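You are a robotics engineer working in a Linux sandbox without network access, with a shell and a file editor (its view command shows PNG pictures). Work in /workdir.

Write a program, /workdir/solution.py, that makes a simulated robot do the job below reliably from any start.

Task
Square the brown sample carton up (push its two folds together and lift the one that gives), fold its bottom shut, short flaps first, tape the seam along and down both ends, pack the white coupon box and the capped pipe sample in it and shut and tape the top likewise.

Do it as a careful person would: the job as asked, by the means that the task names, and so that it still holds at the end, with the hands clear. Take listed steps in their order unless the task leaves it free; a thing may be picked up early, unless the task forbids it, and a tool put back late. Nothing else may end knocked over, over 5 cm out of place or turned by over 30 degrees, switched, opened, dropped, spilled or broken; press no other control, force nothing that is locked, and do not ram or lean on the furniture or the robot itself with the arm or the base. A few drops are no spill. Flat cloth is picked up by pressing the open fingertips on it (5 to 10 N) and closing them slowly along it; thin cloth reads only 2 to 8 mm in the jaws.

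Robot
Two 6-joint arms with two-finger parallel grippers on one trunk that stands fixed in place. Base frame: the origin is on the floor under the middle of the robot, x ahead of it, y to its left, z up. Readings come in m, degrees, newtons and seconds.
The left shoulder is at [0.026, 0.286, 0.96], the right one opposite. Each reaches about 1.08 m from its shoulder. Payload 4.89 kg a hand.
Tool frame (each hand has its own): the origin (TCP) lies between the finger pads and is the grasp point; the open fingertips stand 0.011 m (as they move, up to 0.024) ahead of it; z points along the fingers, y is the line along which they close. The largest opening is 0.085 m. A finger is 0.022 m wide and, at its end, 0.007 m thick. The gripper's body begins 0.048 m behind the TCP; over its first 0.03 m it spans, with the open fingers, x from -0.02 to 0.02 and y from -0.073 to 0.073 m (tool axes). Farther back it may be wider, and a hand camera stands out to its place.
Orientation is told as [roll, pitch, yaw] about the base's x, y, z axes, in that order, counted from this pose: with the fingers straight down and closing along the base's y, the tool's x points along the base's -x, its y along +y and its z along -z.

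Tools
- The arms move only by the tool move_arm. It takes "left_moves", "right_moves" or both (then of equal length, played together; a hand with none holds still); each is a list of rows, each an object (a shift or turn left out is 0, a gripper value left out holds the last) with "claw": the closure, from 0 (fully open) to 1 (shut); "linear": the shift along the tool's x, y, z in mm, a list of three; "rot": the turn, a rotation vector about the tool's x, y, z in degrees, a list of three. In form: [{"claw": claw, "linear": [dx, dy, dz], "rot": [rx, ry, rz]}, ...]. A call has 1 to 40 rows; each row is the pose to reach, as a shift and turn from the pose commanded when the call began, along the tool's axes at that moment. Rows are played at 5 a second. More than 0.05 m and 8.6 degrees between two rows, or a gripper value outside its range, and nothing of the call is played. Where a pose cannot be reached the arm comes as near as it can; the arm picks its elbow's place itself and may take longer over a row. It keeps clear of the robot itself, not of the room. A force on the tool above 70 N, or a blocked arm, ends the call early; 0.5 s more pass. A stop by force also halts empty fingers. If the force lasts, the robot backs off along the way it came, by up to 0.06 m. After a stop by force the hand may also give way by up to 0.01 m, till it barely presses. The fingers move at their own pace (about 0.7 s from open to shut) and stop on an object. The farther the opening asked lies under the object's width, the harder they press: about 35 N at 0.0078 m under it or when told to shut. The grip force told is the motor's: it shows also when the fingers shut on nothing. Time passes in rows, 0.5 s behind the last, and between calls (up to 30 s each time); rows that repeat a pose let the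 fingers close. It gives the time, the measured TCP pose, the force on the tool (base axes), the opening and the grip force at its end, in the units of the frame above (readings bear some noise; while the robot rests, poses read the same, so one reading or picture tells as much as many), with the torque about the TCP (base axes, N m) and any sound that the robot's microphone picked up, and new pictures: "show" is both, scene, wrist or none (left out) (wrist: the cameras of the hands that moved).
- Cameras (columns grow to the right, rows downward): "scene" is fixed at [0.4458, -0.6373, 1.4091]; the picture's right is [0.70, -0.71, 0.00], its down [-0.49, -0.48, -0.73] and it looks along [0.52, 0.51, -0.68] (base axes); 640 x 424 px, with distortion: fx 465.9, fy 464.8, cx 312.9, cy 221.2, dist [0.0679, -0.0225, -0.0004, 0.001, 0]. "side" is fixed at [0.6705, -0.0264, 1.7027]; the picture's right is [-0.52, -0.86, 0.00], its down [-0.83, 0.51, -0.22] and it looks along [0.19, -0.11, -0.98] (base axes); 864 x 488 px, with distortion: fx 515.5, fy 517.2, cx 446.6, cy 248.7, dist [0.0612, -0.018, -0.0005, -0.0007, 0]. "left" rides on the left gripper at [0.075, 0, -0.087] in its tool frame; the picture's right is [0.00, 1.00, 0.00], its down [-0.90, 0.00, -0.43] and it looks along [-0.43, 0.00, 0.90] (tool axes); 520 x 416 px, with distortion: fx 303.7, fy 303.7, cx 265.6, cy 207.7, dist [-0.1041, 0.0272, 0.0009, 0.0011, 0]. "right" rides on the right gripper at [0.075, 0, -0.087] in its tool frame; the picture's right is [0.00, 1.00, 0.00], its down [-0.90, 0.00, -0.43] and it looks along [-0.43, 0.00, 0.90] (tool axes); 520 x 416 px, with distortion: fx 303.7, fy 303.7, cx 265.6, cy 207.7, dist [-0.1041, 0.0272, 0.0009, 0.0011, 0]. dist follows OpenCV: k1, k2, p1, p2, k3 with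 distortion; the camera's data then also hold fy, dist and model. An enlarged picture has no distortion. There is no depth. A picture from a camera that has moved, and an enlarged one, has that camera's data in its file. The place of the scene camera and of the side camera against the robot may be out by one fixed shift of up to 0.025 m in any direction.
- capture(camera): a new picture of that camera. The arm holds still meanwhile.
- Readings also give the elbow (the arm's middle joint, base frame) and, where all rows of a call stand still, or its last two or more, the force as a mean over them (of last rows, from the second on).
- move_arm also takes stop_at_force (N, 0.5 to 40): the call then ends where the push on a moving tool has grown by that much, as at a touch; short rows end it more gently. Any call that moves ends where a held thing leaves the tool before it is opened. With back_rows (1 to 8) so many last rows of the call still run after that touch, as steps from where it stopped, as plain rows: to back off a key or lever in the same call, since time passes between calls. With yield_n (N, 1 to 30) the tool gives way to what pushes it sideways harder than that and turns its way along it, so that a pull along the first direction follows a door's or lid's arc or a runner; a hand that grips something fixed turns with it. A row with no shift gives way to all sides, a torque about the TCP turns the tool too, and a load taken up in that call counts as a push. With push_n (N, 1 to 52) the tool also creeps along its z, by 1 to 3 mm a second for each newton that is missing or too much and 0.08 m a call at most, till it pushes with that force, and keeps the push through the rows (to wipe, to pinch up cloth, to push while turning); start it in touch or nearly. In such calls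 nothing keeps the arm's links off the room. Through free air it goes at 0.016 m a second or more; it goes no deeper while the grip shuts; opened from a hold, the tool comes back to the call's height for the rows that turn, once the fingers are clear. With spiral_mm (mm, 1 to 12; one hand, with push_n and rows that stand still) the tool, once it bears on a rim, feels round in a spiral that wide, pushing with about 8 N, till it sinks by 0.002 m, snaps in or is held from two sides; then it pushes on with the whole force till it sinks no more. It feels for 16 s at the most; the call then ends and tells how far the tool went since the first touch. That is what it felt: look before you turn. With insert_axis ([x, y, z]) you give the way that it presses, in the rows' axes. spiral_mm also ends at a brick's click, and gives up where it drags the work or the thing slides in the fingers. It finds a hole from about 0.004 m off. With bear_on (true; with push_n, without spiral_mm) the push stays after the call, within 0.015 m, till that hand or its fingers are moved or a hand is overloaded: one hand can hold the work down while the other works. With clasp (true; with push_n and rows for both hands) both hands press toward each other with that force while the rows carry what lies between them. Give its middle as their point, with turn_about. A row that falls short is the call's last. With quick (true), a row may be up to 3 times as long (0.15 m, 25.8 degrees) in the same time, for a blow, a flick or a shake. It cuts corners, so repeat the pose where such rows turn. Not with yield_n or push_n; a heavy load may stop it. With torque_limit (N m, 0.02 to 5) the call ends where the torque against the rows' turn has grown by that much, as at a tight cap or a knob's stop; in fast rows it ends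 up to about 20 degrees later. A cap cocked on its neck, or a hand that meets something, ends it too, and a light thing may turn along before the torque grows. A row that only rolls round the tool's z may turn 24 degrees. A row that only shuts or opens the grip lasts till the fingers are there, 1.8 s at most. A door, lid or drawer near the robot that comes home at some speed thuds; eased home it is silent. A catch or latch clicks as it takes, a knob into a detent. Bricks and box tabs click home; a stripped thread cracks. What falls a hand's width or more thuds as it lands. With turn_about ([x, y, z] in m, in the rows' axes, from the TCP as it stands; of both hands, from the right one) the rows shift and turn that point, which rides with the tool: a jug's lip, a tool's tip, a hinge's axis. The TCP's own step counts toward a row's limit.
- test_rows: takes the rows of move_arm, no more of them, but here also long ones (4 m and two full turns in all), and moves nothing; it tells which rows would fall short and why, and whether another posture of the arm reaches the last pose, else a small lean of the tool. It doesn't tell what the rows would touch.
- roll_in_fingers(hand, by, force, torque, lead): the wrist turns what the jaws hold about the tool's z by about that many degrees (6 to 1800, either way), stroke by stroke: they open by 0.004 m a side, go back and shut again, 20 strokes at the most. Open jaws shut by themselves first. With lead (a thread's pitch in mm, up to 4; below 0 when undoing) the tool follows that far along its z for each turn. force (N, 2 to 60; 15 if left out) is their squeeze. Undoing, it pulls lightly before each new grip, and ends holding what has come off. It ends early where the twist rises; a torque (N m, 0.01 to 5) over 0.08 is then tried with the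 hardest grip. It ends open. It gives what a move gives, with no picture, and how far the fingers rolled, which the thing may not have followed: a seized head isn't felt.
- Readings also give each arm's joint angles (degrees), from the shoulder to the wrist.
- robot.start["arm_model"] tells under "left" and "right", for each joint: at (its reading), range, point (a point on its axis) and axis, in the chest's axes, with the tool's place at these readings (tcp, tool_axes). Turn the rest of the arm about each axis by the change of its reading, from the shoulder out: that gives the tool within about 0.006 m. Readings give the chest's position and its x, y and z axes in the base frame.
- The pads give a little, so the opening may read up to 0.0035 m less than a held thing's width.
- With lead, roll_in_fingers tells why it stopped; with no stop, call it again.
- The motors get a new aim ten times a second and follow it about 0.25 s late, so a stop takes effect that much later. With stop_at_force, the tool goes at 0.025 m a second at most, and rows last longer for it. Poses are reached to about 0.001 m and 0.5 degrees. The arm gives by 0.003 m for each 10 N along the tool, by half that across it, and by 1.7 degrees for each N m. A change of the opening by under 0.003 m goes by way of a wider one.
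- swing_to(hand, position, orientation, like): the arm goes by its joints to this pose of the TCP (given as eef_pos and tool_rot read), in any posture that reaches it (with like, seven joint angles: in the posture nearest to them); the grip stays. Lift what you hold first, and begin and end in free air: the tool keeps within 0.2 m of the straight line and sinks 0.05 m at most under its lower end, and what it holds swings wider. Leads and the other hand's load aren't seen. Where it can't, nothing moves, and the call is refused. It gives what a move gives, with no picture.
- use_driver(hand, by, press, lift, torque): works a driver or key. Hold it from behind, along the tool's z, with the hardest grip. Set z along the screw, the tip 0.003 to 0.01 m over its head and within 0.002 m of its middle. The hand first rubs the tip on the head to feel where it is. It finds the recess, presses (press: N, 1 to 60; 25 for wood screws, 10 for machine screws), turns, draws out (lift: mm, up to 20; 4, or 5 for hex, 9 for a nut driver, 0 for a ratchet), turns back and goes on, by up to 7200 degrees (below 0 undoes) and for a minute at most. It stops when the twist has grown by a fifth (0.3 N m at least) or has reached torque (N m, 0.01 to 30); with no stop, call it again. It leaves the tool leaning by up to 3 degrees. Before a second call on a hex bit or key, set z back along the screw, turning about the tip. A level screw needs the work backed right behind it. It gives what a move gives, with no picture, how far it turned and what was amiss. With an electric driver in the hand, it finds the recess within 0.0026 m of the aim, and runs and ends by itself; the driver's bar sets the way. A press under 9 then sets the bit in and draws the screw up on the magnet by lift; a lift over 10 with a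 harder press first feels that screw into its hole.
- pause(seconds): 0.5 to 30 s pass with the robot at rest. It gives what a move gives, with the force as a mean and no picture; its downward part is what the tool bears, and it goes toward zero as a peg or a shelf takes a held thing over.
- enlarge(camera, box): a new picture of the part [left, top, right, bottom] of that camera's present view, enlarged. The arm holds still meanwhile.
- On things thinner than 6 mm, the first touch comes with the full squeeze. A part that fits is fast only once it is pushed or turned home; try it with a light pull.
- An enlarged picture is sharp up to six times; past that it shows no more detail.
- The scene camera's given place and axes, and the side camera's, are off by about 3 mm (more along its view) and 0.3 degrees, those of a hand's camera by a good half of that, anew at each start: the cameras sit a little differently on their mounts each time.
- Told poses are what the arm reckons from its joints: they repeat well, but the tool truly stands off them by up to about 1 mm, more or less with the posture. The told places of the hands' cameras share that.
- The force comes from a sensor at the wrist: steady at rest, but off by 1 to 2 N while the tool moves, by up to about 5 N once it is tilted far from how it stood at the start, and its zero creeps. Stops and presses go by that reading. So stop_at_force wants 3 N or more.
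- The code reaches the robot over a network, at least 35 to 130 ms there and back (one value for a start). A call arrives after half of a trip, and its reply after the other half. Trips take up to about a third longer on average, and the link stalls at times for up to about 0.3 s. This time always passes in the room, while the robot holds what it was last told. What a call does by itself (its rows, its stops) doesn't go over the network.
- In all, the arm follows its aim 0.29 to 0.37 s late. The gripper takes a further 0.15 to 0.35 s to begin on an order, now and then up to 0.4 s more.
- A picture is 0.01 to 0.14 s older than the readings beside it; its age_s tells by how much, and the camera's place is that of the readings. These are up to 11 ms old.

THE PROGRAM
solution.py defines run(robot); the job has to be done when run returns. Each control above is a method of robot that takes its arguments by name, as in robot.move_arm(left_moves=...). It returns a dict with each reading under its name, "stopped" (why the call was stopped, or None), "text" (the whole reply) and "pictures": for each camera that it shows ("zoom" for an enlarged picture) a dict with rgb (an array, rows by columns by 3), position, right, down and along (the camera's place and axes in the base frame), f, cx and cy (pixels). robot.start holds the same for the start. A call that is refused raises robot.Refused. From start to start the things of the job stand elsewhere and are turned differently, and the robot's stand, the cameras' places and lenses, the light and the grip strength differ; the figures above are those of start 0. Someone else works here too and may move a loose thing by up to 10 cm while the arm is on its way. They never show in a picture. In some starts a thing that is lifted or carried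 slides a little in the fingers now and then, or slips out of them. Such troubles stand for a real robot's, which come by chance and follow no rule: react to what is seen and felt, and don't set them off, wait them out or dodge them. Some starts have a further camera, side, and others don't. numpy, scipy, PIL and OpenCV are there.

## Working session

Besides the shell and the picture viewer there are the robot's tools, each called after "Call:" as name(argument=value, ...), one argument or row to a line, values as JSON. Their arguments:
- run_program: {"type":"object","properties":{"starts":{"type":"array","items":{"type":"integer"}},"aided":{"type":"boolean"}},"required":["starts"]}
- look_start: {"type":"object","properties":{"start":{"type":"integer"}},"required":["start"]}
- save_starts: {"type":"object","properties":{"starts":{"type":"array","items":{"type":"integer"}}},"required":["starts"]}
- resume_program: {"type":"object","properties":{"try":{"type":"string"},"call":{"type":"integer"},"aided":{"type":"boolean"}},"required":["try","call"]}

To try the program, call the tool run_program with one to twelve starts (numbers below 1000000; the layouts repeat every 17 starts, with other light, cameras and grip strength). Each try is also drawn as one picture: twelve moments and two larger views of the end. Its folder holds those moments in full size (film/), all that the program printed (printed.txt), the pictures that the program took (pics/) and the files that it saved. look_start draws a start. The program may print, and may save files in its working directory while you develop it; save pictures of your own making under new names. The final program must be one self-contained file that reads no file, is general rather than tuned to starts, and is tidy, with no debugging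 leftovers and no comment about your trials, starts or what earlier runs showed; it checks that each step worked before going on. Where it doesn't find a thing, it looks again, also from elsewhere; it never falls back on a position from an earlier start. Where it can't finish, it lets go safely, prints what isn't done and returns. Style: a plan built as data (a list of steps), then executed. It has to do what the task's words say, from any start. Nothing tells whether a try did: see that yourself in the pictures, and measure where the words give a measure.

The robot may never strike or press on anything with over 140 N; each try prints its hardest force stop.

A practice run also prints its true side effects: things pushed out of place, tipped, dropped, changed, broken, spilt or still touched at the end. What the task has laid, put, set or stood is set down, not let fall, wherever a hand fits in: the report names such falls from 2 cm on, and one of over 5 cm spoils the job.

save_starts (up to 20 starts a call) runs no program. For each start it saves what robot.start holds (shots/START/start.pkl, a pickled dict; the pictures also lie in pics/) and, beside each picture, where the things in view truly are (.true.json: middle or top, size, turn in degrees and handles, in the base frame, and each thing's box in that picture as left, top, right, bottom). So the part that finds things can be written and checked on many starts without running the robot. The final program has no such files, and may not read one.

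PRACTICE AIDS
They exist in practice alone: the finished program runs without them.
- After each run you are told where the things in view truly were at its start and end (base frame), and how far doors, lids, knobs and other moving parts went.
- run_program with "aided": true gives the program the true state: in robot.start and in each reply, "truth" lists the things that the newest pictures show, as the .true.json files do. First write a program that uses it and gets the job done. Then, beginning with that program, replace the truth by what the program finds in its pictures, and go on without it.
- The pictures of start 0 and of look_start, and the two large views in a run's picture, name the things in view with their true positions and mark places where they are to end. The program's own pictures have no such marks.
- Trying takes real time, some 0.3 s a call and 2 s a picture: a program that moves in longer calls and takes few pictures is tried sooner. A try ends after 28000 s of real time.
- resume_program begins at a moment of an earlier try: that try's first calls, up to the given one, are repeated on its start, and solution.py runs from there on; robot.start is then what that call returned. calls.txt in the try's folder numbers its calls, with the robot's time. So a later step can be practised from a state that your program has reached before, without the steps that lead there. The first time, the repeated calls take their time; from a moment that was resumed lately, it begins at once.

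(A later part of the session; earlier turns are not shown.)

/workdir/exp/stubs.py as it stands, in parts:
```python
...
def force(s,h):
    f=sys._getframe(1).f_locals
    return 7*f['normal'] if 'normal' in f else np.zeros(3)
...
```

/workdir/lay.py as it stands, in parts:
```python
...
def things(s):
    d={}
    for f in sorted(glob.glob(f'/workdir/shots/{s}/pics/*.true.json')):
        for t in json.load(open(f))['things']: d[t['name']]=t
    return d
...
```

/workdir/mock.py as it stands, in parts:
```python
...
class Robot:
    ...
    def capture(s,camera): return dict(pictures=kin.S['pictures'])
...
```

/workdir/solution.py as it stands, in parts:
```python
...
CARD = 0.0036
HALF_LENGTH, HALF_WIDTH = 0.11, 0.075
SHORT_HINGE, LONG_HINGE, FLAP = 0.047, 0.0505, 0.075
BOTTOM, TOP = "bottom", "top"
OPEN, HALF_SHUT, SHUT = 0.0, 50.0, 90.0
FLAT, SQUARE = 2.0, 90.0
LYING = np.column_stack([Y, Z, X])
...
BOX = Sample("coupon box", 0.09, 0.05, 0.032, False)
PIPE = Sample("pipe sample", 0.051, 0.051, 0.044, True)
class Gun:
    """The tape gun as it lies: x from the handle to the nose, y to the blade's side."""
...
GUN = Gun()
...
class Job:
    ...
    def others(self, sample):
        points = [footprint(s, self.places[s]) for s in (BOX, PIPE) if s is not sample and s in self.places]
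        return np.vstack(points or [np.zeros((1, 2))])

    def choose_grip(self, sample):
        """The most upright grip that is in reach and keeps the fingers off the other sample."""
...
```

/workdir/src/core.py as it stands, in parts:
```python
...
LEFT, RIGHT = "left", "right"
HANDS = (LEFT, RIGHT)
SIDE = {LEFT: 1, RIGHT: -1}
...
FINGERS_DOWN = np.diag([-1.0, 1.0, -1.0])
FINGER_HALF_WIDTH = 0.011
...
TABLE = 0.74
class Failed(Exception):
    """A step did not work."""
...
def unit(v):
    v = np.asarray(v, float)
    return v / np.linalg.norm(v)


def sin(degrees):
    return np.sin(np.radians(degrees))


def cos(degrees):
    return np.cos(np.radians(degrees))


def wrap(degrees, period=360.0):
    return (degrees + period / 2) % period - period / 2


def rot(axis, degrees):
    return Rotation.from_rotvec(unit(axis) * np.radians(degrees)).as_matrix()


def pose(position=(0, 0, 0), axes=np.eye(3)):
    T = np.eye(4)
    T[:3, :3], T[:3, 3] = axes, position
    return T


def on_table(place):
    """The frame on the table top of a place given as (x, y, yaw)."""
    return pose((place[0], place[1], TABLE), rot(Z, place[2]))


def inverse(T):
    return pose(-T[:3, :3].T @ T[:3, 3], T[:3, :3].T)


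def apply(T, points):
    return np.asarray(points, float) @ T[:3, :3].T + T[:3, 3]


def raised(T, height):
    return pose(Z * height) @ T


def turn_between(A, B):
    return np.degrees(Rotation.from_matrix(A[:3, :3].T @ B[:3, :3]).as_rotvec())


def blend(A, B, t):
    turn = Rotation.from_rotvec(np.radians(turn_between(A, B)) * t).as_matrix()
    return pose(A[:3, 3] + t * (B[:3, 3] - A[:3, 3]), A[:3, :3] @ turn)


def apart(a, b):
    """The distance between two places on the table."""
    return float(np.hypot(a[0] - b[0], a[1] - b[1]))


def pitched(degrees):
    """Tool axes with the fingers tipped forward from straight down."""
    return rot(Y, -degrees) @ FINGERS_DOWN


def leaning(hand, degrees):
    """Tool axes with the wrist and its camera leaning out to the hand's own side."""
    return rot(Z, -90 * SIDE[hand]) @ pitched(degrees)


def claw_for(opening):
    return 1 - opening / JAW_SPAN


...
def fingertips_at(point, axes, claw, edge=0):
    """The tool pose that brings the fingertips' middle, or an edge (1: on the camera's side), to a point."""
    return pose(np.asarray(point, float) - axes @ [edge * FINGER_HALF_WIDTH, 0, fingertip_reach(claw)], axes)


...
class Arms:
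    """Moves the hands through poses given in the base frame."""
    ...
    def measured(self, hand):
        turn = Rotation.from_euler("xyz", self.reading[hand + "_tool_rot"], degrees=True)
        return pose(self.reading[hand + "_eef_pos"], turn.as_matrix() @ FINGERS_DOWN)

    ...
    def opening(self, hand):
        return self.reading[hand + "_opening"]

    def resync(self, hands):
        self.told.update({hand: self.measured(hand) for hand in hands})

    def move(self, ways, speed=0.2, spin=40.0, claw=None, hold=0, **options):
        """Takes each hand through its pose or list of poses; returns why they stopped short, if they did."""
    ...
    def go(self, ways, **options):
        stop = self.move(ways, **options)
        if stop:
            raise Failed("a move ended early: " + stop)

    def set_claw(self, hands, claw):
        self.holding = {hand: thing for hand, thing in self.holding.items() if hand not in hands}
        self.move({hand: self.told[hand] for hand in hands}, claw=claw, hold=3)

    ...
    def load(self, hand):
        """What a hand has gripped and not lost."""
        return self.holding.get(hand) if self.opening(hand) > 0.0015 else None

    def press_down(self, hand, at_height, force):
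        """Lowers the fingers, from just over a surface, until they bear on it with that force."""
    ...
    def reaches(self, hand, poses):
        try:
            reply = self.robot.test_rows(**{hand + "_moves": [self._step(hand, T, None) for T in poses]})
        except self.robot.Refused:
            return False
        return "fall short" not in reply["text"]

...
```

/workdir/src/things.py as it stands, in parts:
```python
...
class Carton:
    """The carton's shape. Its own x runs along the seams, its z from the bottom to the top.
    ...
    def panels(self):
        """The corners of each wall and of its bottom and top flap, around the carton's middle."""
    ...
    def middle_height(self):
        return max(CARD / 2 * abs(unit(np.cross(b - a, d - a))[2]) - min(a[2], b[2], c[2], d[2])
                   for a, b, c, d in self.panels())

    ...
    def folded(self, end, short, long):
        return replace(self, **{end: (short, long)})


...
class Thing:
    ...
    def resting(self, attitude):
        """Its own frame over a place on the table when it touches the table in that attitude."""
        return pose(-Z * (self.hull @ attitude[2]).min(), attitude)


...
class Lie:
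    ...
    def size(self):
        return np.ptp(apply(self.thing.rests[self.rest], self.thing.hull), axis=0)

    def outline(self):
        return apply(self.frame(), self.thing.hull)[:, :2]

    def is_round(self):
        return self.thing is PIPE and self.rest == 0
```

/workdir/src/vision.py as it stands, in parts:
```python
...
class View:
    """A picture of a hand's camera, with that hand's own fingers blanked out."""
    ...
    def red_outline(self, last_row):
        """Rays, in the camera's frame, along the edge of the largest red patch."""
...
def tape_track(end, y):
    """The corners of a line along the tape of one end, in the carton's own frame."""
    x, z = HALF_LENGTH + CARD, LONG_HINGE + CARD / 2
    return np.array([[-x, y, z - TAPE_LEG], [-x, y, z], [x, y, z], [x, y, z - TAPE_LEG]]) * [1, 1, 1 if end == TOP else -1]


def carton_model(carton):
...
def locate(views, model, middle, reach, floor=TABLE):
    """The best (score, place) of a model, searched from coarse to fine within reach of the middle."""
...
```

View /workdir/v/a.png

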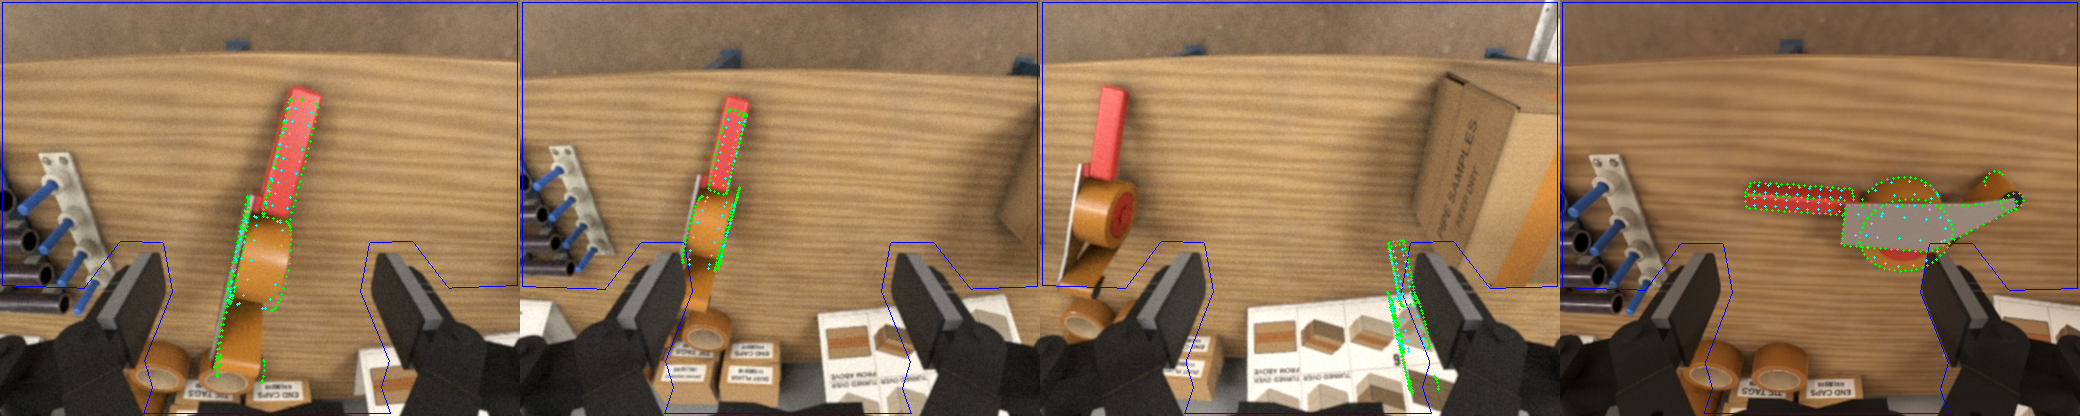

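```bash
cd /workdir && cat > src/eyes.py <<'E'
MODELS = {thing: [model_of(rest) for rest in range(len(thing.rests))]
          for thing, model_of in ((BOX, box_model), (PIPE, pipe_model), (GUN, gun_model))}
TURN_RANGES = {BOX: (90, 90), PIPE: (0, 90), GUN: (180,) * 4}
LEAST_SCORE = {BOX: 0.33, PIPE: 0.42, GUN: 0.35, Carton: 0.15}
SURE_MARGIN = 0.12


class Eyes:
    """Finds the things of the job in the pictures of the hands' cameras."""

    def __init__(self, robot, arms):
        self.robot, self.arms = robot, arms

    def views(self, hands):
        return [View(self.robot.capture(camera=hand)["pictures"][hand], self.arms.measured(hand), self.arms.opening(hand))
                for hand in hands]

    def find_carton(self, shapes, views, middle, reach):
        """The shape that fits best and its place, or None."""
        score, place, shape = max(((*locate(views, carton_model(shape), middle, reach), shape) for shape in shapes),
                                  key=lambda found: found[0])
        return (shape, place) if score > LEAST_SCORE[Carton] else None

    def find_thing(self, thing, views, near, reach, floor=TABLE):
        """How a thing lies within reach of a point, or None."""
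        best, lie = LEAST_SCORE[thing], None
        for rest, model in enumerate(MODELS[thing]):
            score, place = locate(views, model, (*near[:2], 0), (reach, reach, TURN_RANGES[thing][rest]), floor)
            if score > best:
                best, lie = score, Lie(thing, rest, place)
            if rest == 0 and score > LEAST_SCORE[thing] + SURE_MARGIN:
                break
        return lie

    def gun_in_hand(self):
        """The right hand's pose on the gun, from the outline of the handle in its own camera."""
        view, = self.views([RIGHT])
        rays = view.red_outline(300)
        camera = inverse(self.arms.measured(RIGHT)) @ view.camera
        depths = np.geomspace(0.012, 0.2, 120)

        def grasp(shift):
            return pose(GUN.grasp[:3, 3] + shift[:3] / 1000, rot(Y, shift[3]) @ GUN.grasp[:3, :3])

        def misses(shift):
            points = apply(grasp(shift) @ camera, rays[:, None] * depths[:, None])
            beyond = abs(points - GUN.handle) - GUN.handle_half_size + GUN.handle_rounding
            distance = np.linalg.norm(np.maximum(beyond, 0), axis=2) + np.minimum(beyond.max(axis=2), 0)
            return ((distance - GUN.handle_rounding) / depths).min(axis=1) * view.picture["f"]

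        def fit(guess):
            bounds = ((-50, -10, -15, -45), (20, 10, 30, 15))
            rough = least_squares(misses, guess, bounds=bounds, loss="soft_l1")
            return least_squares(misses, rough.x, bounds=bounds, loss="cauchy", f_scale=1.5)

        best = min(map(fit, ([0, 0, 0, 0], [-10, 0, 18, -28])), key=lambda result: result.cost)
        return grasp(best.x * [1, 0, 1, 1])

    def taped_shares(self, carton, place, end, views):
        """How much tape shows on one end wall, along the seam and on the other end wall, each from 0 to 1."""
        frame = on_table(place) @ pose(carton.middle_height() * Z, carton.attitude)
        tracks = np.array([apply(frame, tape_track(end, y * TAPE_WIDTH)) for y in (0, -0.9, 0.9)])
        shares = []
        for face in range(3):
            points = np.linspace(tracks[:, face], tracks[:, face + 1], 12)[2:-2]
            normal = frame[:3, :3] @ (-X, Z if end == TOP else -Z, X)[face]
            facing = [view for view in views if unit(view.camera[:3, 3] - points[0, 0]) @ normal > 0.1]
            tints = np.reshape([view.yellowness(points) for view in facing], (-1, *points.shape[:2]))
            shares.append((tints[..., 0] - tints[..., 1:].mean(axis=2) > 0.2).any(axis=0).mean())
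        return shares


E
cat > src/job.py <<'E'
# ---------------------------------------------------------------- the bench

WORK_X = 0.735
CLEAR_HEIGHT = TABLE + 0.32
SEARCH_POINTS = {LEFT: [(0.82, 0.15), (0.8, -0.02), (0.9, 0.35), (0.68, 0.3)],
                 RIGHT: [(0.78, -0.5), (0.88, -0.25), (0.8, -0.72)]}


def for_both(function):
    return {hand: function(hand) for hand in HANDS}


def gaps(points, others):
    """The distance from each of the points to the nearest of the others."""
    return np.linalg.norm(points[:, None] - others[None], axis=2).min(axis=1)


class Bench:
    """What is known of the things on the table, and the moves for looking at them."""

    def __init__(self, robot):
        self.arms = Arms(robot)
        self.eyes = Eyes(robot, self.arms)
        self.carton = Carton(LYING)
        self.carton_place = None
        self.outcomes = []
        self.lies = {}
        self.packed = {}
        self.gun_home = None
        self.gun_grasp = GUN.grasp
        self.spot = np.array([WORK_X, -0.15, 0.0])

    def lift_clear(self, hands):
        told = self.arms.told
        self.arms.move({h: raised(told[h], max(0, CLEAR_HEIGHT - told[h][2, 3])) for h in hands})

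    def withdraw(self, hands=HANDS):
        """Lifts the hands clear and brings them, open, to where they overlook the work spot."""
        self.lift_clear(hands)
        self.arms.go({h: pose([self.spot[0] - 0.1, self.spot[1] + SIDE[h] * 0.2, TABLE + 0.42],
                              rot(X, -28 * SIDE[h]) @ pitched(5)) for h in hands}, claw=0.0, hold=2)
        self.arms.resync(hands)

    def view_of(self, hand, point, slant=0):
        """Takes a hand over a point of the table, or slanted to one side of it, for a picture."""
        self.lift_clear([hand])
        position = [min(point[0] - 0.13, 0.85), point[1] - 0.36 * sin(slant), CLEAR_HEIGHT]
        self.arms.move({hand: pose(position, rot(X, slant) @ pitched(8))}, claw=0.0, hold=2)
        return self.eyes.views([hand])[0]

    def see_carton(self, *shapes):
        """Steps back and looks where the carton is and which of the shapes it has; returns that shape."""
        shapes = shapes or [self.carton]
        whole_table = ((0.82, -0.15, 0), (0.2, 0.35, 50))
        area = whole_table if self.carton_place is None else (self.carton_place, (0.11, 0.11, 25))
        self.withdraw()
        found = self.eyes.find_carton(shapes, self.eyes.views(HANDS), *area)
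        if found is None:
            views = [self.view_of(hand, (0.8, -0.15 + 0.2 * SIDE[hand])) for hand in (RIGHT, LEFT)]
            found = self.eyes.find_carton(shapes, views, *whole_table)
        if found is None:
            raise Failed("the carton is nowhere in sight")
        self.carton, self.carton_place = found
        return self.carton

    def see(self, thing, hand):
        """Looks for a thing near its last place; if it is not there, searches the table from above."""
        eyes = self.eyes
        lie = eyes.find_thing(thing, eyes.views([hand]), self.lies[thing].place, 0.11) if thing in self.lies else None
        for point in SEARCH_POINTS[hand]:
            lie = lie or eyes.find_thing(thing, [self.view_of(hand, point)], point, 0.3)
        if lie is None:
            raise Failed(f"the {thing.name} is nowhere in sight")
        self.lies[thing] = lie
        return lie

    def close_in(self, thing, hand, choose_grip, opening):
        """Hovers over a thing until a look from there confirms its place, then lowers the open fingers around it."""
        for _ in range(5):
            before = self.lies[thing]
            grip = choose_grip(before)
            self.arms.go({hand: [raised(grip, z) for z in (0.2, 0.08)]}, claw=claw_for(opening), hold=2)
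            now = self.see(thing, hand)
            if now.rest == before.rest and gaps(now.outline(), before.outline()).max() < 0.008:
                grip = choose_grip(now)
                self.arms.go({hand: raised(grip, 0.07)})
                self.arms.go({hand: grip}, stop_at_force=8)
                return grip
        raise Failed(f"the {thing.name} does not stay in its place")

    def obstacles(self, but):
        """Points on the carton and on the loose things but one."""
        frame = raised(on_table(self.carton_place), self.carton.middle_height())
        a, b, _, d = apply(frame, self.carton.panels()).transpose(1, 0, 2)
        return np.vstack([a + s * (b - a) + t * (d - a) for s in np.linspace(0, 1, 15) for t in np.linspace(0, 1, 7)]
                         + [apply(lie.frame(), thing.hull) for thing, lie in self.lies.items() if thing is not but])


def survey(bench):
    bench.see_carton()
    bench.gun_home = bench.see(GUN, RIGHT).place
    for sample in SAMPLES:
        bench.see(sample, LEFT)
    gun_edge = bench.lies[GUN].outline()[:, 1].max()
    bench.spot[1] = np.clip(-0.05, gun_edge + 0.3, gun_edge + 0.58)


def check_survey(bench):
    if bench.carton_place is None or any(thing not in bench.lies for thing in (GUN, *SAMPLES)):
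        raise Failed("not all things were found")


def check_shape(bench):
    """Makes sure that the carton has the first of the shapes that the step can leave."""
    if bench.see_carton(*bench.outcomes) is not bench.outcomes[0]:
        raise Failed("the carton does not have the shape that it should")


# ---------------------------------------------------------------- the samples

HAND_BALLS = np.array([(0, 0.043, 0.005, 0.012), (0, -0.043, 0.005, 0.012), (0, 0.05, -0.055, 0.025),
                       (0, -0.05, -0.055, 0.025), (0, 0, -0.11, 0.05), (0.075, 0, -0.1, 0.03)])


def sample_grip(bench, lie):
    """The most upright grip that is in reach and keeps the hand off the other things."""
    x, y, yaw = lie.place
    if lie.is_round():
        yaws = [(turn, abs(turn) / 30) for turn in range(-110, 71, 20)]
    else:
        yaws = [(wrap(yaw + skew + 20, 180) - 20, 2 * abs(skew)) for skew in (0, -14, 14, -28, 28)]
    obstacles = bench.obstacles(but=lie.thing)
    options = []
    for pitch, (turn, cost) in itertools.product((0, 15, 30, 45), yaws):
        depth = max(0.021, lie.size()[2] - 0.024) - 0.006 * sin(pitch)
        grip = fingertips_at([x, y, TABLE + lie.size()[2] - depth], rot(Z, turn) @ pitched(pitch), 0.4)
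        crowding = (HAND_BALLS[:, 3] - gaps(apply(grip, HAND_BALLS[:, :3]), obstacles)).max()
        options.append((pitch + cost + 4000 * max(0, crowding), grip))
    for _, grip in sorted(options, key=lambda option: option[0]):
        if bench.arms.reaches(LEFT, [raised(grip, 0.09), grip]):
            return grip
    raise Failed(f"the {lie.thing.name} is out of reach")


def pick(bench, sample):
    grip = bench.close_in(sample, LEFT, lambda lie: sample_grip(bench, lie), 0.078)
    bench.arms.grip([LEFT], sample, bench.lies[sample].size()[1])
    return grip


def put_aside(bench, sample, grip, height):
    """Carries the gripped sample to a free place beside the work spot."""
    arms, lie = bench.arms, bench.lies[sample]
    obstacles = bench.obstacles(but=sample)[:, :2]
    goals = [replace(lie, place=bench.spot + [dx, 0.245, 0]) for dx in (-0.05, 0.07, 0.01, -0.08, 0.12)]
    goal = max(goals, key=lambda option: min(gaps(option.outline(), obstacles).min(), 0.045))
    yaw = np.degrees(np.arctan2(-grip[0, 1], grip[1, 1]))
    put = on_table(goal.place) @ inverse(on_table([*lie.place[:2], yaw])) @ grip
    arms.go({LEFT: [raised(grip, height), raised(put, height), raised(put, 0.02)]}, speed=0.12, hold=1)
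    bench.lies[sample] = goal
    arms.move({LEFT: raised(put, -0.004)}, speed=0.015, stop_at_force=4)
    arms.set_claw([LEFT], claw_for(0.07))
    arms.go({LEFT: raised(put, 0.09)}, hold=2)
    bench.see(sample, LEFT)


def in_the_way(bench):
    """The samples that lie on the work spot, or too far off to be taken straight from above."""
    lies = sorted((bench.lies[sample] for sample in SAMPLES), key=lambda lie: -lie.place[1])
    return [lie.thing for lie in lies
            if lie.outline()[:, 1].min() < bench.spot[1] + 0.2 or apart(lie.place, bench.arms.feet[LEFT]) > 0.86]


def make_room(bench):
    for sample in in_the_way(bench):
        put_aside(bench, sample, pick(bench, sample), 0.055)


def check_room(bench):
    for sample in SAMPLES:
        bench.view_of(LEFT, bench.lies[sample].place)
        bench.see(sample, LEFT)
    if in_the_way(bench):
        raise Failed("a sample still lies in the way")


def over_carton(bench, height, tilt=0):
    """The left hand over the middle of the open carton, tilted about its knuckles."""
    return on_table(bench.carton_place) @ pose(Z * (height + 0.074), rot(Y, tilt) @ leaning(LEFT, 0)) @ pose(0.074 * Z)


def pack(bench, sample):
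    """Sets a sample down on the carton's floor, beside the middle, on the side that is still free."""
    arms = bench.arms
    bench.view_of(LEFT, bench.lies[sample].place)
    bench.see(sample, LEFT)
    grip = pick(bench, sample)
    if grip[2, 2] > -0.99:
        put_aside(bench, sample, grip, 0.2)
        grip = pick(bench, sample)
    far_side_taken = any(lie.place[0] > bench.carton_place[0] for lie in bench.packed.values())

    def inside(height, tilt):
        return over_carton(bench, grip[2, 3] - TABLE + 3 * CARD + height, tilt if far_side_taken else -tilt)

    arms.go({LEFT: [raised(grip, 0.2), inside(0.19, 0)]}, hold=1)
    arms.go({LEFT: [inside(0.05, 0), inside(0.04, 20)]}, spin=15, stop_at_force=12)
    if not arms.move({LEFT: inside(0.01, 20)}, stop_at_force=10):
        arms.move({LEFT: inside(-0.01, 20)}, speed=0.012, stop_at_force=4)
    arms.set_claw([LEFT], claw_for(bench.lies[sample].size()[1] + 0.01))
    way_out = [inside(0.012, 17), inside(0.035, 14), inside(0.06, 0), inside(0.19, 0)]
    arms.go({LEFT: [T for T in way_out if T[2, 3] > arms.told[LEFT][2, 3]]}, speed=0.06)


def check_packed(bench, sample):
    bench.see_carton()
    bench.arms.go({LEFT: [over_carton(bench, z) for z in (0.3, 0.23)]}, hold=2)
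    lie = bench.eyes.find_thing(sample, bench.eyes.views([LEFT]), bench.carton_place, 0.085, TABLE + 2 * CARD)
    bench.withdraw()
    if lie is None:
        raise Failed(f"the {sample.name} does not show in the carton")
    bench.packed[sample] = lie
    del bench.lies[sample]


# ---------------------------------------------------------------- squaring up and turning

def blank_place(bench):
    return bench.spot - [0, HALF_WIDTH, 0]


def slide_blank(bench):
    """Slides the flat carton to the work spot under the fingertips of both hands."""
    arms = bench.arms

    def finger(hand, frame, height):
        point = apply(frame, [0, 0.14 * SIDE[hand], 0.0105 - 0.002 * SIDE[hand] + height])
        return fingertips_at(point, rot(Z, -50 * SIDE[hand]) @ pitched(35), 1.0, 1)

    bench.see_carton()
    start, goal = on_table(bench.carton_place), on_table(blank_place(bench))
    arms.go(for_both(lambda h: [finger(h, start, z) for z in (0.12, 0.05)]), claw=1.0, hold=1)
    arms.go(for_both(lambda h: finger(h, start, 0.012)), stop_at_force=10)
    arms.go(for_both(lambda h: finger(h, start, -0.004)), speed=0.03, hold=2)
    arms.go(for_both(lambda h: [finger(h, blend(start, goal, t), -0.004) for t in np.linspace(0, 1, 9)]),
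            speed=0.08, hold=2)
    bench.carton_place = blank_place(bench)


def check_blank(bench):
    bench.see_carton()
    if apart(bench.carton_place, blank_place(bench)) > 0.025 or abs(bench.carton_place[2]) > 7:
        raise Failed("the flat carton is not on the work spot")


def push_folds(bench):
    """Pushes the two folds together and lifts the one that gives, until the carton is square."""
    arms = bench.arms
    frame = on_table(bench.carton_place) @ pose([0, HALF_WIDTH, 0])

    def finger(hand, corner, squeeze):
        if hand == LEFT:
            lean = np.interp(corner, [45, 80], [0, 28])
            height = 0.002 + 2 * FINGER_HALF_WIDTH * sin(lean)
            y = HALF_LENGTH + CARD * sin(corner) - squeeze
        else:
            lean = 0
            height = 2 * HALF_WIDTH * sin(corner) + CARD * (1 - cos(corner)) - np.interp(corner, [10, 50], [0.0032, 0.011])
            y = -HALF_LENGTH - 2 * HALF_WIDTH * cos(corner) - CARD * sin(corner) + squeeze
        return frame @ fingertips_at([0, y, height], leaning(hand, lean), 0.4, -1)

    arms.go(for_both(lambda h: [raised(finger(h, FLAT, -0.01), z) for z in (0.15, 0.06)]), claw=0.4, hold=1)
    arms.go(for_both(lambda h: finger(h, FLAT, -0.01)), stop_at_force=8)
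    arms.go(for_both(lambda h: finger(h, FLAT, 0.015)), speed=0.02, hold=2)
    arms.go(for_both(lambda h: finger(h, 10, 0.015)), speed=0.015, hold=2)
    arms.go(for_both(lambda h: finger(h, 15, 0.006)), speed=0.02, hold=2)
    for a, b in ((15, 45), (45, 70), (70, 92)):
        arms.go(for_both(lambda h: [finger(h, w, 0.005) for w in np.linspace(a, b, 7)]), speed=0.06, hold=2)
    arms.go(for_both(lambda h: [finger(h, w, 0.003) for w in np.linspace(92, 25, 14)]), speed=0.06, hold=2)
    arms.go(for_both(lambda h: finger(h, 25, -0.012)), speed=0.06)


def check_opened(bench):
    if bench.see_carton(*[replace(bench.carton, corner=w) for w in (FLAT, *range(24, 52, 3))]).corner == FLAT:
        raise Failed("the carton still lies flat")


def stand_up(bench):
    """By its short bottom flaps, bends the carton past square so that it stays square, and stands it bottom up."""
    arms, lying = bench.arms, bench.carton
    square = replace(lying, corner=SQUARE)
    bench.outcomes = [square.turned(Y, 90), *[replace(lying, corner=w) for w in range(27, 112, 7)]]
    frame = on_table(bench.carton_place) @ pose([0, HALF_WIDTH * cos(lying.corner), 0])

    def on_flap(hand, corner, twist=0):
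        middle = np.array([-0.1, SIDE[hand] * HALF_LENGTH - HALF_WIDTH * cos(corner), CARD + HALF_WIDTH * sin(corner)])
        wall = rot(X, 90 - corner - twist)
        return frame @ pose(middle + wall @ [0, SIDE[hand] * CARD / 2, SIDE[hand] * 0.004], wall @ pitched(62))

    def bend(corners, twist=0):
        arms.go(for_both(lambda h: [raised(on_flap(h, w, twist), 0.005) for w in corners]), spin=25, hold=3)

    back = pose([0, 0, -0.062])
    arms.go(for_both(lambda h: [raised(on_flap(h, lying.corner) @ back, z) for z in (0.12, 0)]), claw=0.68, hold=1)
    arms.go(for_both(lambda h: on_flap(h, lying.corner)), stop_at_force=8)
    arms.grip(HANDS, lying, CARD)
    bend(np.linspace(lying.corner, 135, 16))
    bend([135], twist=2)
    bend(np.linspace(135, SQUARE, 8))
    grips = for_both(lambda h: inverse(raised(frame, square.middle_height())) @ on_flap(h, SQUARE))
    roll_over(bench, square, grips, bench.spot - 0.03 * X)
    arms.set_claw(HANDS, 0.55)


def roll_over(bench, carton, grips, place):
    """Tips the held carton away from the robot by a quarter turn, just clear of the table."""
    def hand_at(hand, angle, clearance):
        height = carton.turned(Y, angle).middle_height() + clearance
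        return on_table(place) @ pose(Z * height, rot(Y, angle)) @ grips[hand]

    bench.arms.go(for_both(lambda h: [hand_at(h, a, 0.008) for a in range(0, 91, 5)]), speed=0.1, spin=25, hold=2)
    bench.arms.go(for_both(lambda h: hand_at(h, 90, 0.001)), speed=0.02, hold=2)
    bench.carton_place = place.copy()


def tip_over(bench):
    """Clasps the carton's long walls between the hands and tips it by a quarter turn."""
    arms, carton = bench.arms, bench.carton
    bench.outcomes = [carton.turned(Y, 90), carton]
    middle = raised(on_table(bench.carton_place), carton.middle_height())

    def clasp(hand, clearance):
        point = SIDE[hand] * (HALF_WIDTH + CARD + clearance) * Y + 0.01 * carton.attitude[:, 2]
        return fingertips_at(point, rot(Y, -60) @ leaning(hand, 42), 0.35, -1)

    arms.go(for_both(lambda h: raised(middle @ clasp(h, 0.03), 0.15)), claw=0.35, hold=1)
    arms.go(for_both(lambda h: middle @ clasp(h, 0.03)), stop_at_force=12)
    arms.go(for_both(lambda h: middle @ clasp(h, -0.005)), speed=0.03, hold=2)
    roll_over(bench, carton, for_both(lambda h: clasp(h, -0.005)), bench.spot)
    arms.go(for_both(lambda h: pose(SIDE[h] * 0.035 * Y) @ arms.told[h]), speed=0.04)


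def swing(bench, degrees):
    """Turns the standing carton on the table by one of its upright long flaps."""
    arms, carton = bench.arms, bench.carton
    bench.outcomes = [carton.turned(Z, degrees), carton]
    grip = pose(axes=rot(Z, 0 if degrees > 0 else 90)) @ pose(
        [0, HALF_WIDTH + CARD / 2, carton.middle_height() + LONG_HINGE + 0.058], FINGERS_DOWN)
    start, goal = on_table(bench.carton_place), on_table(bench.spot + [0, 0, degrees])
    arms.go({LEFT: raised(start @ grip, 0.06)}, claw=0.5, hold=1)
    arms.go({LEFT: start @ grip}, stop_at_force=6)
    arms.grip([LEFT], carton, CARD)
    arms.go({LEFT: [blend(start, goal, t) @ grip for t in np.linspace(0, 1, 13)]}, spin=30, hold=2)
    arms.set_claw([LEFT], 0.5)
    bench.carton_place = bench.spot.copy()


# ---------------------------------------------------------------- the flaps

def reach_for_flaps(bench, offset, hinge, lean, claw):
    """Lowers each hand outside the flap on its side; returns the move that bends both flaps through some angles."""
    frame = raised(on_table(bench.carton_place), bench.carton.middle_height() + hinge)

    def pusher(hand, angle):
        side, axes = SIDE[hand], leaning(hand, lean(angle))
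        flap = rot(X, side * angle)
        out = side * flap[:, 1]
        standoff = CARD / 2 + FINGER_HALF_WIDTH * abs(out @ axes[:, 0])
        return frame @ fingertips_at(side * (offset + CARD / 2) * Y + 0.055 * flap[:, 2] + standoff * out, axes, claw)

    def sweep(start, end, **options):
        bench.arms.go(for_both(lambda h: [pusher(h, a) for a in np.linspace(start, end, 13)]), speed=0.08, **options)

    bench.arms.go(for_both(lambda h: raised(pusher(h, -25), 0.06)), claw=claw, hold=1)
    bench.arms.go(for_both(lambda h: pusher(h, -25)), stop_at_force=12)
    return sweep


def fold_short_flaps(bench, end):
    """Bends the short flaps far enough in for them to spring back to level."""
    bench.outcomes = [bench.carton.folded(end, angle, OPEN) for angle in (SHUT, 50, OPEN)]
    sweep = reach_for_flaps(bench, HALF_LENGTH, SHORT_HINGE, lambda angle: np.interp(angle, [0, 150], [25, 4]), 1.0)
    sweep(-25, 90, hold=2)
    sweep(90, 160, hold=3)
    sweep(160, 60)


def fold_long_flaps(bench, end):
    """Presses the long flaps shut; they spring back to half shut."""
    bench.outcomes = [bench.carton.folded(end, SHUT, angle) for angle in (HALF_SHUT, OPEN)]
    sweep = reach_for_flaps(bench, HALF_WIDTH, LONG_HINGE, lambda angle: 35, 0.3)
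    sweep(-25, 60, stop_at_force=20, hold=2)
    sweep(60, 97, hold=3)
    sweep(97, 25)


# ---------------------------------------------------------------- the tape gun

HANDLE_WIDTH = 2 * GUN.handle_half_size[1]
# For each rest of a fallen gun: the heading at which it is tipped, and the attitude from which it settles in the next.
TIPPING = {Gun.FLAT: (0, None),
           Gun.ON_ROLL: (-25, rot(Y, -7) @ rot(X, -30)),
           Gun.FACE_DOWN: (-25, rot(Y, -10) @ rot(X, -102)),
           Gun.ON_ROLLER: (25, rot(Y, 1) @ rot(X, 33))}


def inspect_gun(bench):
    """Looks how the gun lies; from three sides if it does not lie flat."""
    bench.view_of(RIGHT, apply(bench.lies[GUN].frame(), GUN.middle))
    lie = bench.see(GUN, RIGHT)
    if lie.rest != Gun.FLAT:
        views = [bench.view_of(RIGHT, apply(lie.frame(), GUN.middle), slant) for slant in (-20, 30, 0)]
        bench.lies[GUN] = bench.eyes.find_thing(GUN, views, lie.place, 0.08) or lie
    return bench.lies[GUN]


def lies_ready(bench, lie):
    return lie.rest == Gun.FLAT and abs(wrap(lie.place[2])) < 50 and apart(lie.place, bench.gun_home) < 0.17


def right_gun(bench):
    """Makes sure that the gun lies flat near its home, with its handle toward the robot."""
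    for _ in range(6):
        if lies_ready(bench, inspect_gun(bench)):
            return
        tow_gun(bench, bench.lies[GUN])
    raise Failed("the tape gun does not come to lie flat")


def tow_gun(bench, lie):
    """Slides a fallen gun home by its handle, turns it, and tips it one rest nearer to lying flat."""
    arms, rest = bench.arms, GUN.rests[lie.rest]
    heading, tipped = TIPPING[lie.rest]
    yaw = lie.place[2]
    turn = wrap(heading - yaw)
    attitudes = [rot(Z, yaw + a) @ rest[:3, :3] for a in np.linspace(0, np.clip(turn, -120, 120), 9)]
    if abs(turn) <= 120 and tipped is not None:
        attitudes += [rot(Z, heading) @ blend(rest, pose(axes=tipped), t)[:3, :3] for t in np.linspace(0.1, 1, 10)]
    clearing = np.array([WORK_X + 0.045, bench.gun_home[1] + 0.06, 0])
    way = [on_table(clearing - attitude @ GUN.middle * [1, 1, 0]) @ raised(GUN.resting(attitude), 0.002)
           for attitude in attitudes]
    handle = apply(lie.frame(), GUN.handle + 0.015 * X)
    for pitch, flip in ((15, 0), (0, 0), (0, 180), (-20, 0), (15, 180)):
        grip = pose(handle + 0.004 * Z, rot(Z, yaw) @ pitched(pitch) @ rot(Z, flip))
        poses = [frame @ inverse(lie.frame()) @ grip for frame in way]
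        if arms.reaches(RIGHT, [raised(grip, 0.14), grip, *poses]):
            break
    else:
        raise Failed("the fallen tape gun is out of reach")
    arms.move({RIGHT: raised(grip, 0.26)}, claw=claw_for(0.07))
    arms.go({RIGHT: raised(grip, 0.2)}, hold=1)
    arms.go({RIGHT: grip}, stop_at_force=10)
    arms.grip([RIGHT], GUN, 2 * abs(rest[1, :3]) @ GUN.handle_half_size)
    bench.lies[GUN] = replace(lie, place=clearing)
    stop = arms.move({RIGHT: poses}, spin=15, stop_at_force=15, hold=1)
    arms.set_claw([RIGHT], claw_for(0.06))
    arms.go({RIGHT: arms.told[RIGHT] @ pose(-0.07 * Z)}, speed=0.05)
    if stop:
        raise Failed("towing the gun ended early: " + stop)


def take_gun(bench):
    def grasp(lie):
        if not lies_ready(bench, lie):
            raise Failed("the tape gun does not lie ready")
        return lie.frame() @ GUN.grasp

    right_gun(bench)
    grip = bench.close_in(GUN, RIGHT, grasp, 0.06)
    bench.gun_grasp = GUN.grasp
    bench.arms.grip([RIGHT], GUN, HANDLE_WIDTH)
    bench.arms.go({RIGHT: raised(grip, 0.25)}, speed=0.12, hold=2)
    measure_gun(bench)


def measure_gun(bench):
    """Measures how the gun sits in the fingers, and makes sure that it sits well enough to tape with."""
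    bench.gun_grasp = bench.eyes.gun_in_hand()
    slid = np.linalg.norm((bench.gun_grasp - GUN.grasp)[:3, 3])
    turned = np.linalg.norm(turn_between(bench.gun_grasp, GUN.grasp))
    if slid > 0.015 or turned > 16 or abs(bench.arms.opening(RIGHT) - HANDLE_WIDTH) > 0.002:
        raise Failed("the tape gun has slipped in the fingers")


def lay_gun_down(bench):
    """Lowers the gun at its home until it lies; the table levels it if it has sagged in the fingers."""
    arms, home = bench.arms, on_table(bench.gun_home)
    turned = np.linalg.norm(turn_between(bench.gun_grasp, GUN.grasp))
    put = home @ blend(GUN.grasp, bench.gun_grasp, 10 / max(turned, 10))
    sag = TABLE - apply(put @ inverse(bench.gun_grasp), GUN.hull)[:, 2].min()
    bench.lies[GUN] = Lie(GUN, Gun.FLAT, bench.gun_home)
    arms.go({RIGHT: [raised(put, z) for z in (0.28, 0.08 + sag)]}, speed=0.15, hold=2)
    arms.move({RIGHT: raised(put, -0.015)}, speed=0.02, stop_at_force=7)
    arms.set_claw([RIGHT], claw_for(0.06))
    bench.lift_clear([RIGHT])


def check_gun(bench):
    if not lies_ready(bench, bench.see(GUN, RIGHT)):
        raise Failed("the tape gun is not back in its place")
    bench.see_carton()


class Taping:
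    """One strip of tape: up the far end wall, along the seam toward the robot, and down the near end wall.

    Places are those of the gun's roller, from the middle of the shut flaps; lean tips the gun's handle toward the robot.
    """
    WALL = HALF_LENGTH + CARD + GUN.roller_radius
    UPRIGHT, TRAILING = 8, 55
    NOSE_DOWN = np.column_stack([-Z, X, -Y])

    def __init__(self, bench):
        self.bench, self.arms = bench, bench.arms
        self.top = raised(on_table(bench.carton_place), bench.carton.middle_height() + LONG_HINGE + CARD / 2)
        self.free = np.zeros(3)

    def gun(self, x, z, lean, y=0.0):
        roller = self.top @ pose([x, y, z], rot(Y, -lean) @ self.NOSE_DOWN)
        return roller @ pose(-GUN.roller - GUN.height * Z) @ self.bench.gun_grasp

    def on_seam(self, height):
        return self.top @ fingertips_at([-0.05, 0, height], rot(Z, -45) @ pitched(40), 0.0, 1)

    def beside_seam(self, height):
        return self.top @ fingertips_at([0.02, 0.04, height], leaning(LEFT, 50), 0.0, 1)

    def pressing(self, normal):
        return (self.arms.force(RIGHT) - self.free) @ self.top[:3, :3] @ normal

    def roll(self, points, normal, depth, force, give):
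        """Rolls through points (x, z, lean) of a face, keeping the roller pressed on it; returns the last depth."""
        heard = self.arms.sounds.count("rip")
        for x, z, lean in points:
            for _ in range(10):
                self.arms.go({RIGHT: self.gun(x - depth * normal[0], z - depth * normal[2], lean)},
                             speed=0.03, spin=15, hold=2)
                depth += np.clip((force - self.pressing(normal)) * give, -0.003, 0.003)
                if 0.8 * force < self.pressing(normal) < 2 * force:
                    break
            else:
                raise Failed("the roller does not bear on the carton")
        if self.arms.sounds.count("rip") == heard:
            raise Failed("no tape was heard coming off the roll")
        return depth

    def hold_flaps_shut(self):
        self.arms.go({RIGHT: self.gun(0.05, 0.07, self.UPRIGHT, -0.2)}, hold=2)
        measure_gun(self.bench)
        self.arms.go({LEFT: self.on_seam(0.08)}, claw=0.0, hold=2)
        self.arms.press_down(LEFT, self.on_seam, 24)

    def up_the_far_wall(self):
        arms, wall, lean, radius = self.arms, self.WALL, self.UPRIGHT, GUN.roller_radius
        arms.go({RIGHT: self.gun(wall + 0.02, 0.05, lean)}, speed=0.12, hold=1)
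        measure_gun(self.bench)
        arms.go({RIGHT: self.gun(wall + 0.015, -0.047, lean)}, speed=0.08, hold=4)
        self.free = arms.force(RIGHT)
        depth = self.roll([(wall, z, lean) for z in np.linspace(-0.047, -0.008, 4)], X, 0.002, 6.5, 0.0009)
        arms.go({RIGHT: [self.gun(wall - radius + (radius - depth) * cos(a), 0.0105 * sin(a), lean)
                         for a in (0, 30, 60, 90)]}, speed=0.02)

    def along_the_seam(self):
        """Rolls to the near edge, and on until the roller is felt to leave it; returns that x."""
        arms, z = self.arms, GUN.roller_radius
        measure_gun(self.bench)
        depth = self.roll([(x, z, self.UPRIGHT) for x in np.linspace(0.104, 0.02, 6)], Z, 0.002, 7.0, 0.0003)
        arms.go({LEFT: [self.on_seam(0.04), pose(0.1 * Y) @ self.beside_seam(0.05)]}, speed=0.1)
        arms.go({RIGHT: self.gun(0.02, z - depth, self.UPRIGHT)})
        depth = self.roll(np.linspace((0, z, 15), (-0.097, z, self.TRAILING), 7), Z, depth, 7.0, 0.0004)
        arms.go({LEFT: [self.beside_seam(0.04), self.beside_seam(0.008)]}, speed=0.1, hold=2)
        arms.press_down(LEFT, self.beside_seam, 22)
        hardest = 0
        for x in np.arange(-0.1, -0.128, -0.003):
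            arms.go({RIGHT: self.gun(x, z - depth, self.TRAILING)}, speed=0.02, hold=2)
            hardest = max(hardest, self.pressing(Z))
            if self.pressing(Z) < hardest - 4:
                break
        return x

    def down_the_near_wall(self, edge):
        """Returns the x at which the roller presses on the wall."""
        wall, lean = edge - 0.011, self.TRAILING
        self.arms.go({RIGHT: [self.gun(wall + 0.003, 0.005, lean), self.gun(wall - 0.001, -0.002, lean)]},
                     speed=0.02, hold=4)
        self.free = self.arms.force(RIGHT)
        return wall + self.roll([(wall, z, lean) for z in np.linspace(-0.006, -0.041, 4)], -X, 0.002, 6.5, 0.0006)

    def cut(self, x):
        """Tips the gun until its blade bites through the tape."""
        for lean in range(47, 30, -2):
            self.arms.go({RIGHT: self.gun(x, np.interp(lean, [33, 45], [-0.032, -0.041]), lean)}, spin=15, hold=2)
            if tape_is_cut(self.bench):
                return
        raise Failed("the blade did not cut the tape")

    def leave(self):
        self.arms.go({RIGHT: self.gun(-self.WALL - 0.035, -0.04, 45)}, speed=0.05)
        self.bench.withdraw([LEFT])
        self.arms.go({RIGHT: [self.gun(-self.WALL - 0.035, 0.05, 35), self.gun(-0.03, 0.06, 25, -0.2)]}, hold=2)
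        self.bench.gun_grasp = self.bench.eyes.gun_in_hand()


def tape_is_cut(bench):
    """Whether the last sound that the tape made was that of the blade."""
    return [sound for sound in bench.arms.sounds if sound in ("rip", "snap")][-1:] == ["snap"]


def tape(bench, end):
    bench.outcomes = [bench.carton.folded(end, SHUT, angle) for angle in (SHUT, HALF_SHUT)]
    take_gun(bench)
    strip = Taping(bench)
    strip.hold_flaps_shut()
    strip.up_the_far_wall()
    edge = strip.along_the_seam()
    strip.cut(strip.down_the_near_wall(edge))
    strip.leave()
    lay_gun_down(bench)


def check_tape(bench, end):
    """Makes sure that the flaps stay shut and that cut tape shows along the seam and down both ends."""
    check_shape(bench)
    top = raised(on_table(bench.carton_place), bench.carton.middle_height() + LONG_HINGE)
    views = bench.eyes.views(HANDS)
    for hand, lookout in ((RIGHT, pose([-0.15, -0.03, 0.09], pitched(15))),
                          (LEFT, pose([0.13, 0.09, 0.07], rot(Z, -150) @ pitched(-10)))):
        bench.arms.move({hand: top @ lookout}, hold=2)
        views += bench.eyes.views([hand])
        bench.withdraw([hand])
    if min(bench.eyes.taped_shares(bench.carton, bench.carton_place, end, views)) < 0.8:
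        raise Failed("the tape does not show all along the seam and down both ends")
    if not tape_is_cut(bench):
        raise Failed("the tape is not cut off")


# ---------------------------------------------------------------- the plan

ATTEMPTS = 5
Step = namedtuple("Step", "name do check")


def shutting(end):
    return [Step(f"fold the {end}'s short flaps", partial(fold_short_flaps, end=end), check_shape),
            Step(f"turn the {end} seam toward the robot", partial(swing, degrees=-90), check_shape),
            Step(f"fold the {end}'s long flaps", partial(fold_long_flaps, end=end), check_shape),
            Step(f"tape the {end}", partial(tape, end=end), partial(check_tape, end=end)),
            Step(f"leave the tape gun in its place after the {end}", right_gun, check_gun)]


PLAN = [Step("find the things", survey, check_survey),
        Step("make room", make_room, check_room),
        Step("slide the flat carton between the hands", slide_blank, check_blank),
        Step("push the folds together", push_folds, check_opened),
        Step("set the carton square and stand it bottom up", stand_up, check_shape),
        *shutting(BOTTOM),
        Step("tip the carton on its end", tip_over, check_shape),
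        Step("tip the carton upright", tip_over, check_shape),
        Step("turn the carton crosswise", partial(swing, degrees=90), check_shape),
        *[Step(f"pack the {sample.name}", partial(pack, sample=sample), partial(check_packed, sample=sample))
          for sample in SAMPLES],
        *shutting(TOP)]


def let_go(bench):
    """Sets down what the hands hold and takes them clear."""
    arms = bench.arms
    if arms.load(RIGHT) is GUN:
        arms.move({RIGHT: raised(arms.told[RIGHT], 0.08)}, speed=0.05)
    if arms.load(LEFT) in SAMPLES:
        bench.lift_clear([LEFT])
        put = pose([*bench.lies[arms.load(LEFT)].place[:2], TABLE + 0.025], arms.told[LEFT][:3, :3])
        arms.move({LEFT: raised(put, 0.24)}, hold=1)
        arms.move({LEFT: put}, stop_at_force=5)
    arms.set_claw([hand for hand in HANDS if arms.load(hand) is not GUN], claw_for(0.06))
    bench.lift_clear(HANDS)
    bench.withdraw([LEFT])
    if arms.load(RIGHT) is GUN:
        arms.move({RIGHT: raised(arms.told[RIGHT], max(0, TABLE + 0.42 - arms.told[RIGHT][2, 3]))})
        lay_gun_down(bench)
    bench.withdraw([RIGHT])


def succeeds(action, bench, name):
    try:
        action(bench)
    except (Failed, bench.arms.robot.Refused) as problem:
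        print(f"Trouble at '{name}': {problem}")
        return False
    return True


def carry_out(step, bench):
    """Repeats a step until its check passes; tells whether it has."""
    for _ in range(ATTEMPTS):
        if not succeeds(step.do, bench, step.name) and not any(succeeds(let_go, bench, "let go") for _ in range(3)):
            return False
        if succeeds(step.check, bench, step.name):
            return True
    return False


def run(robot):
    bench = Bench(robot)
    for k, step in enumerate(PLAN):
        if not carry_out(step, bench):
            succeeds(let_go, bench, "let go")
            print("Not done: " + "; ".join(left.name for left in PLAN[k:]) + ".")
            return
    print("The carton is packed, shut and taped.")
E
```

```text
(no output)
```

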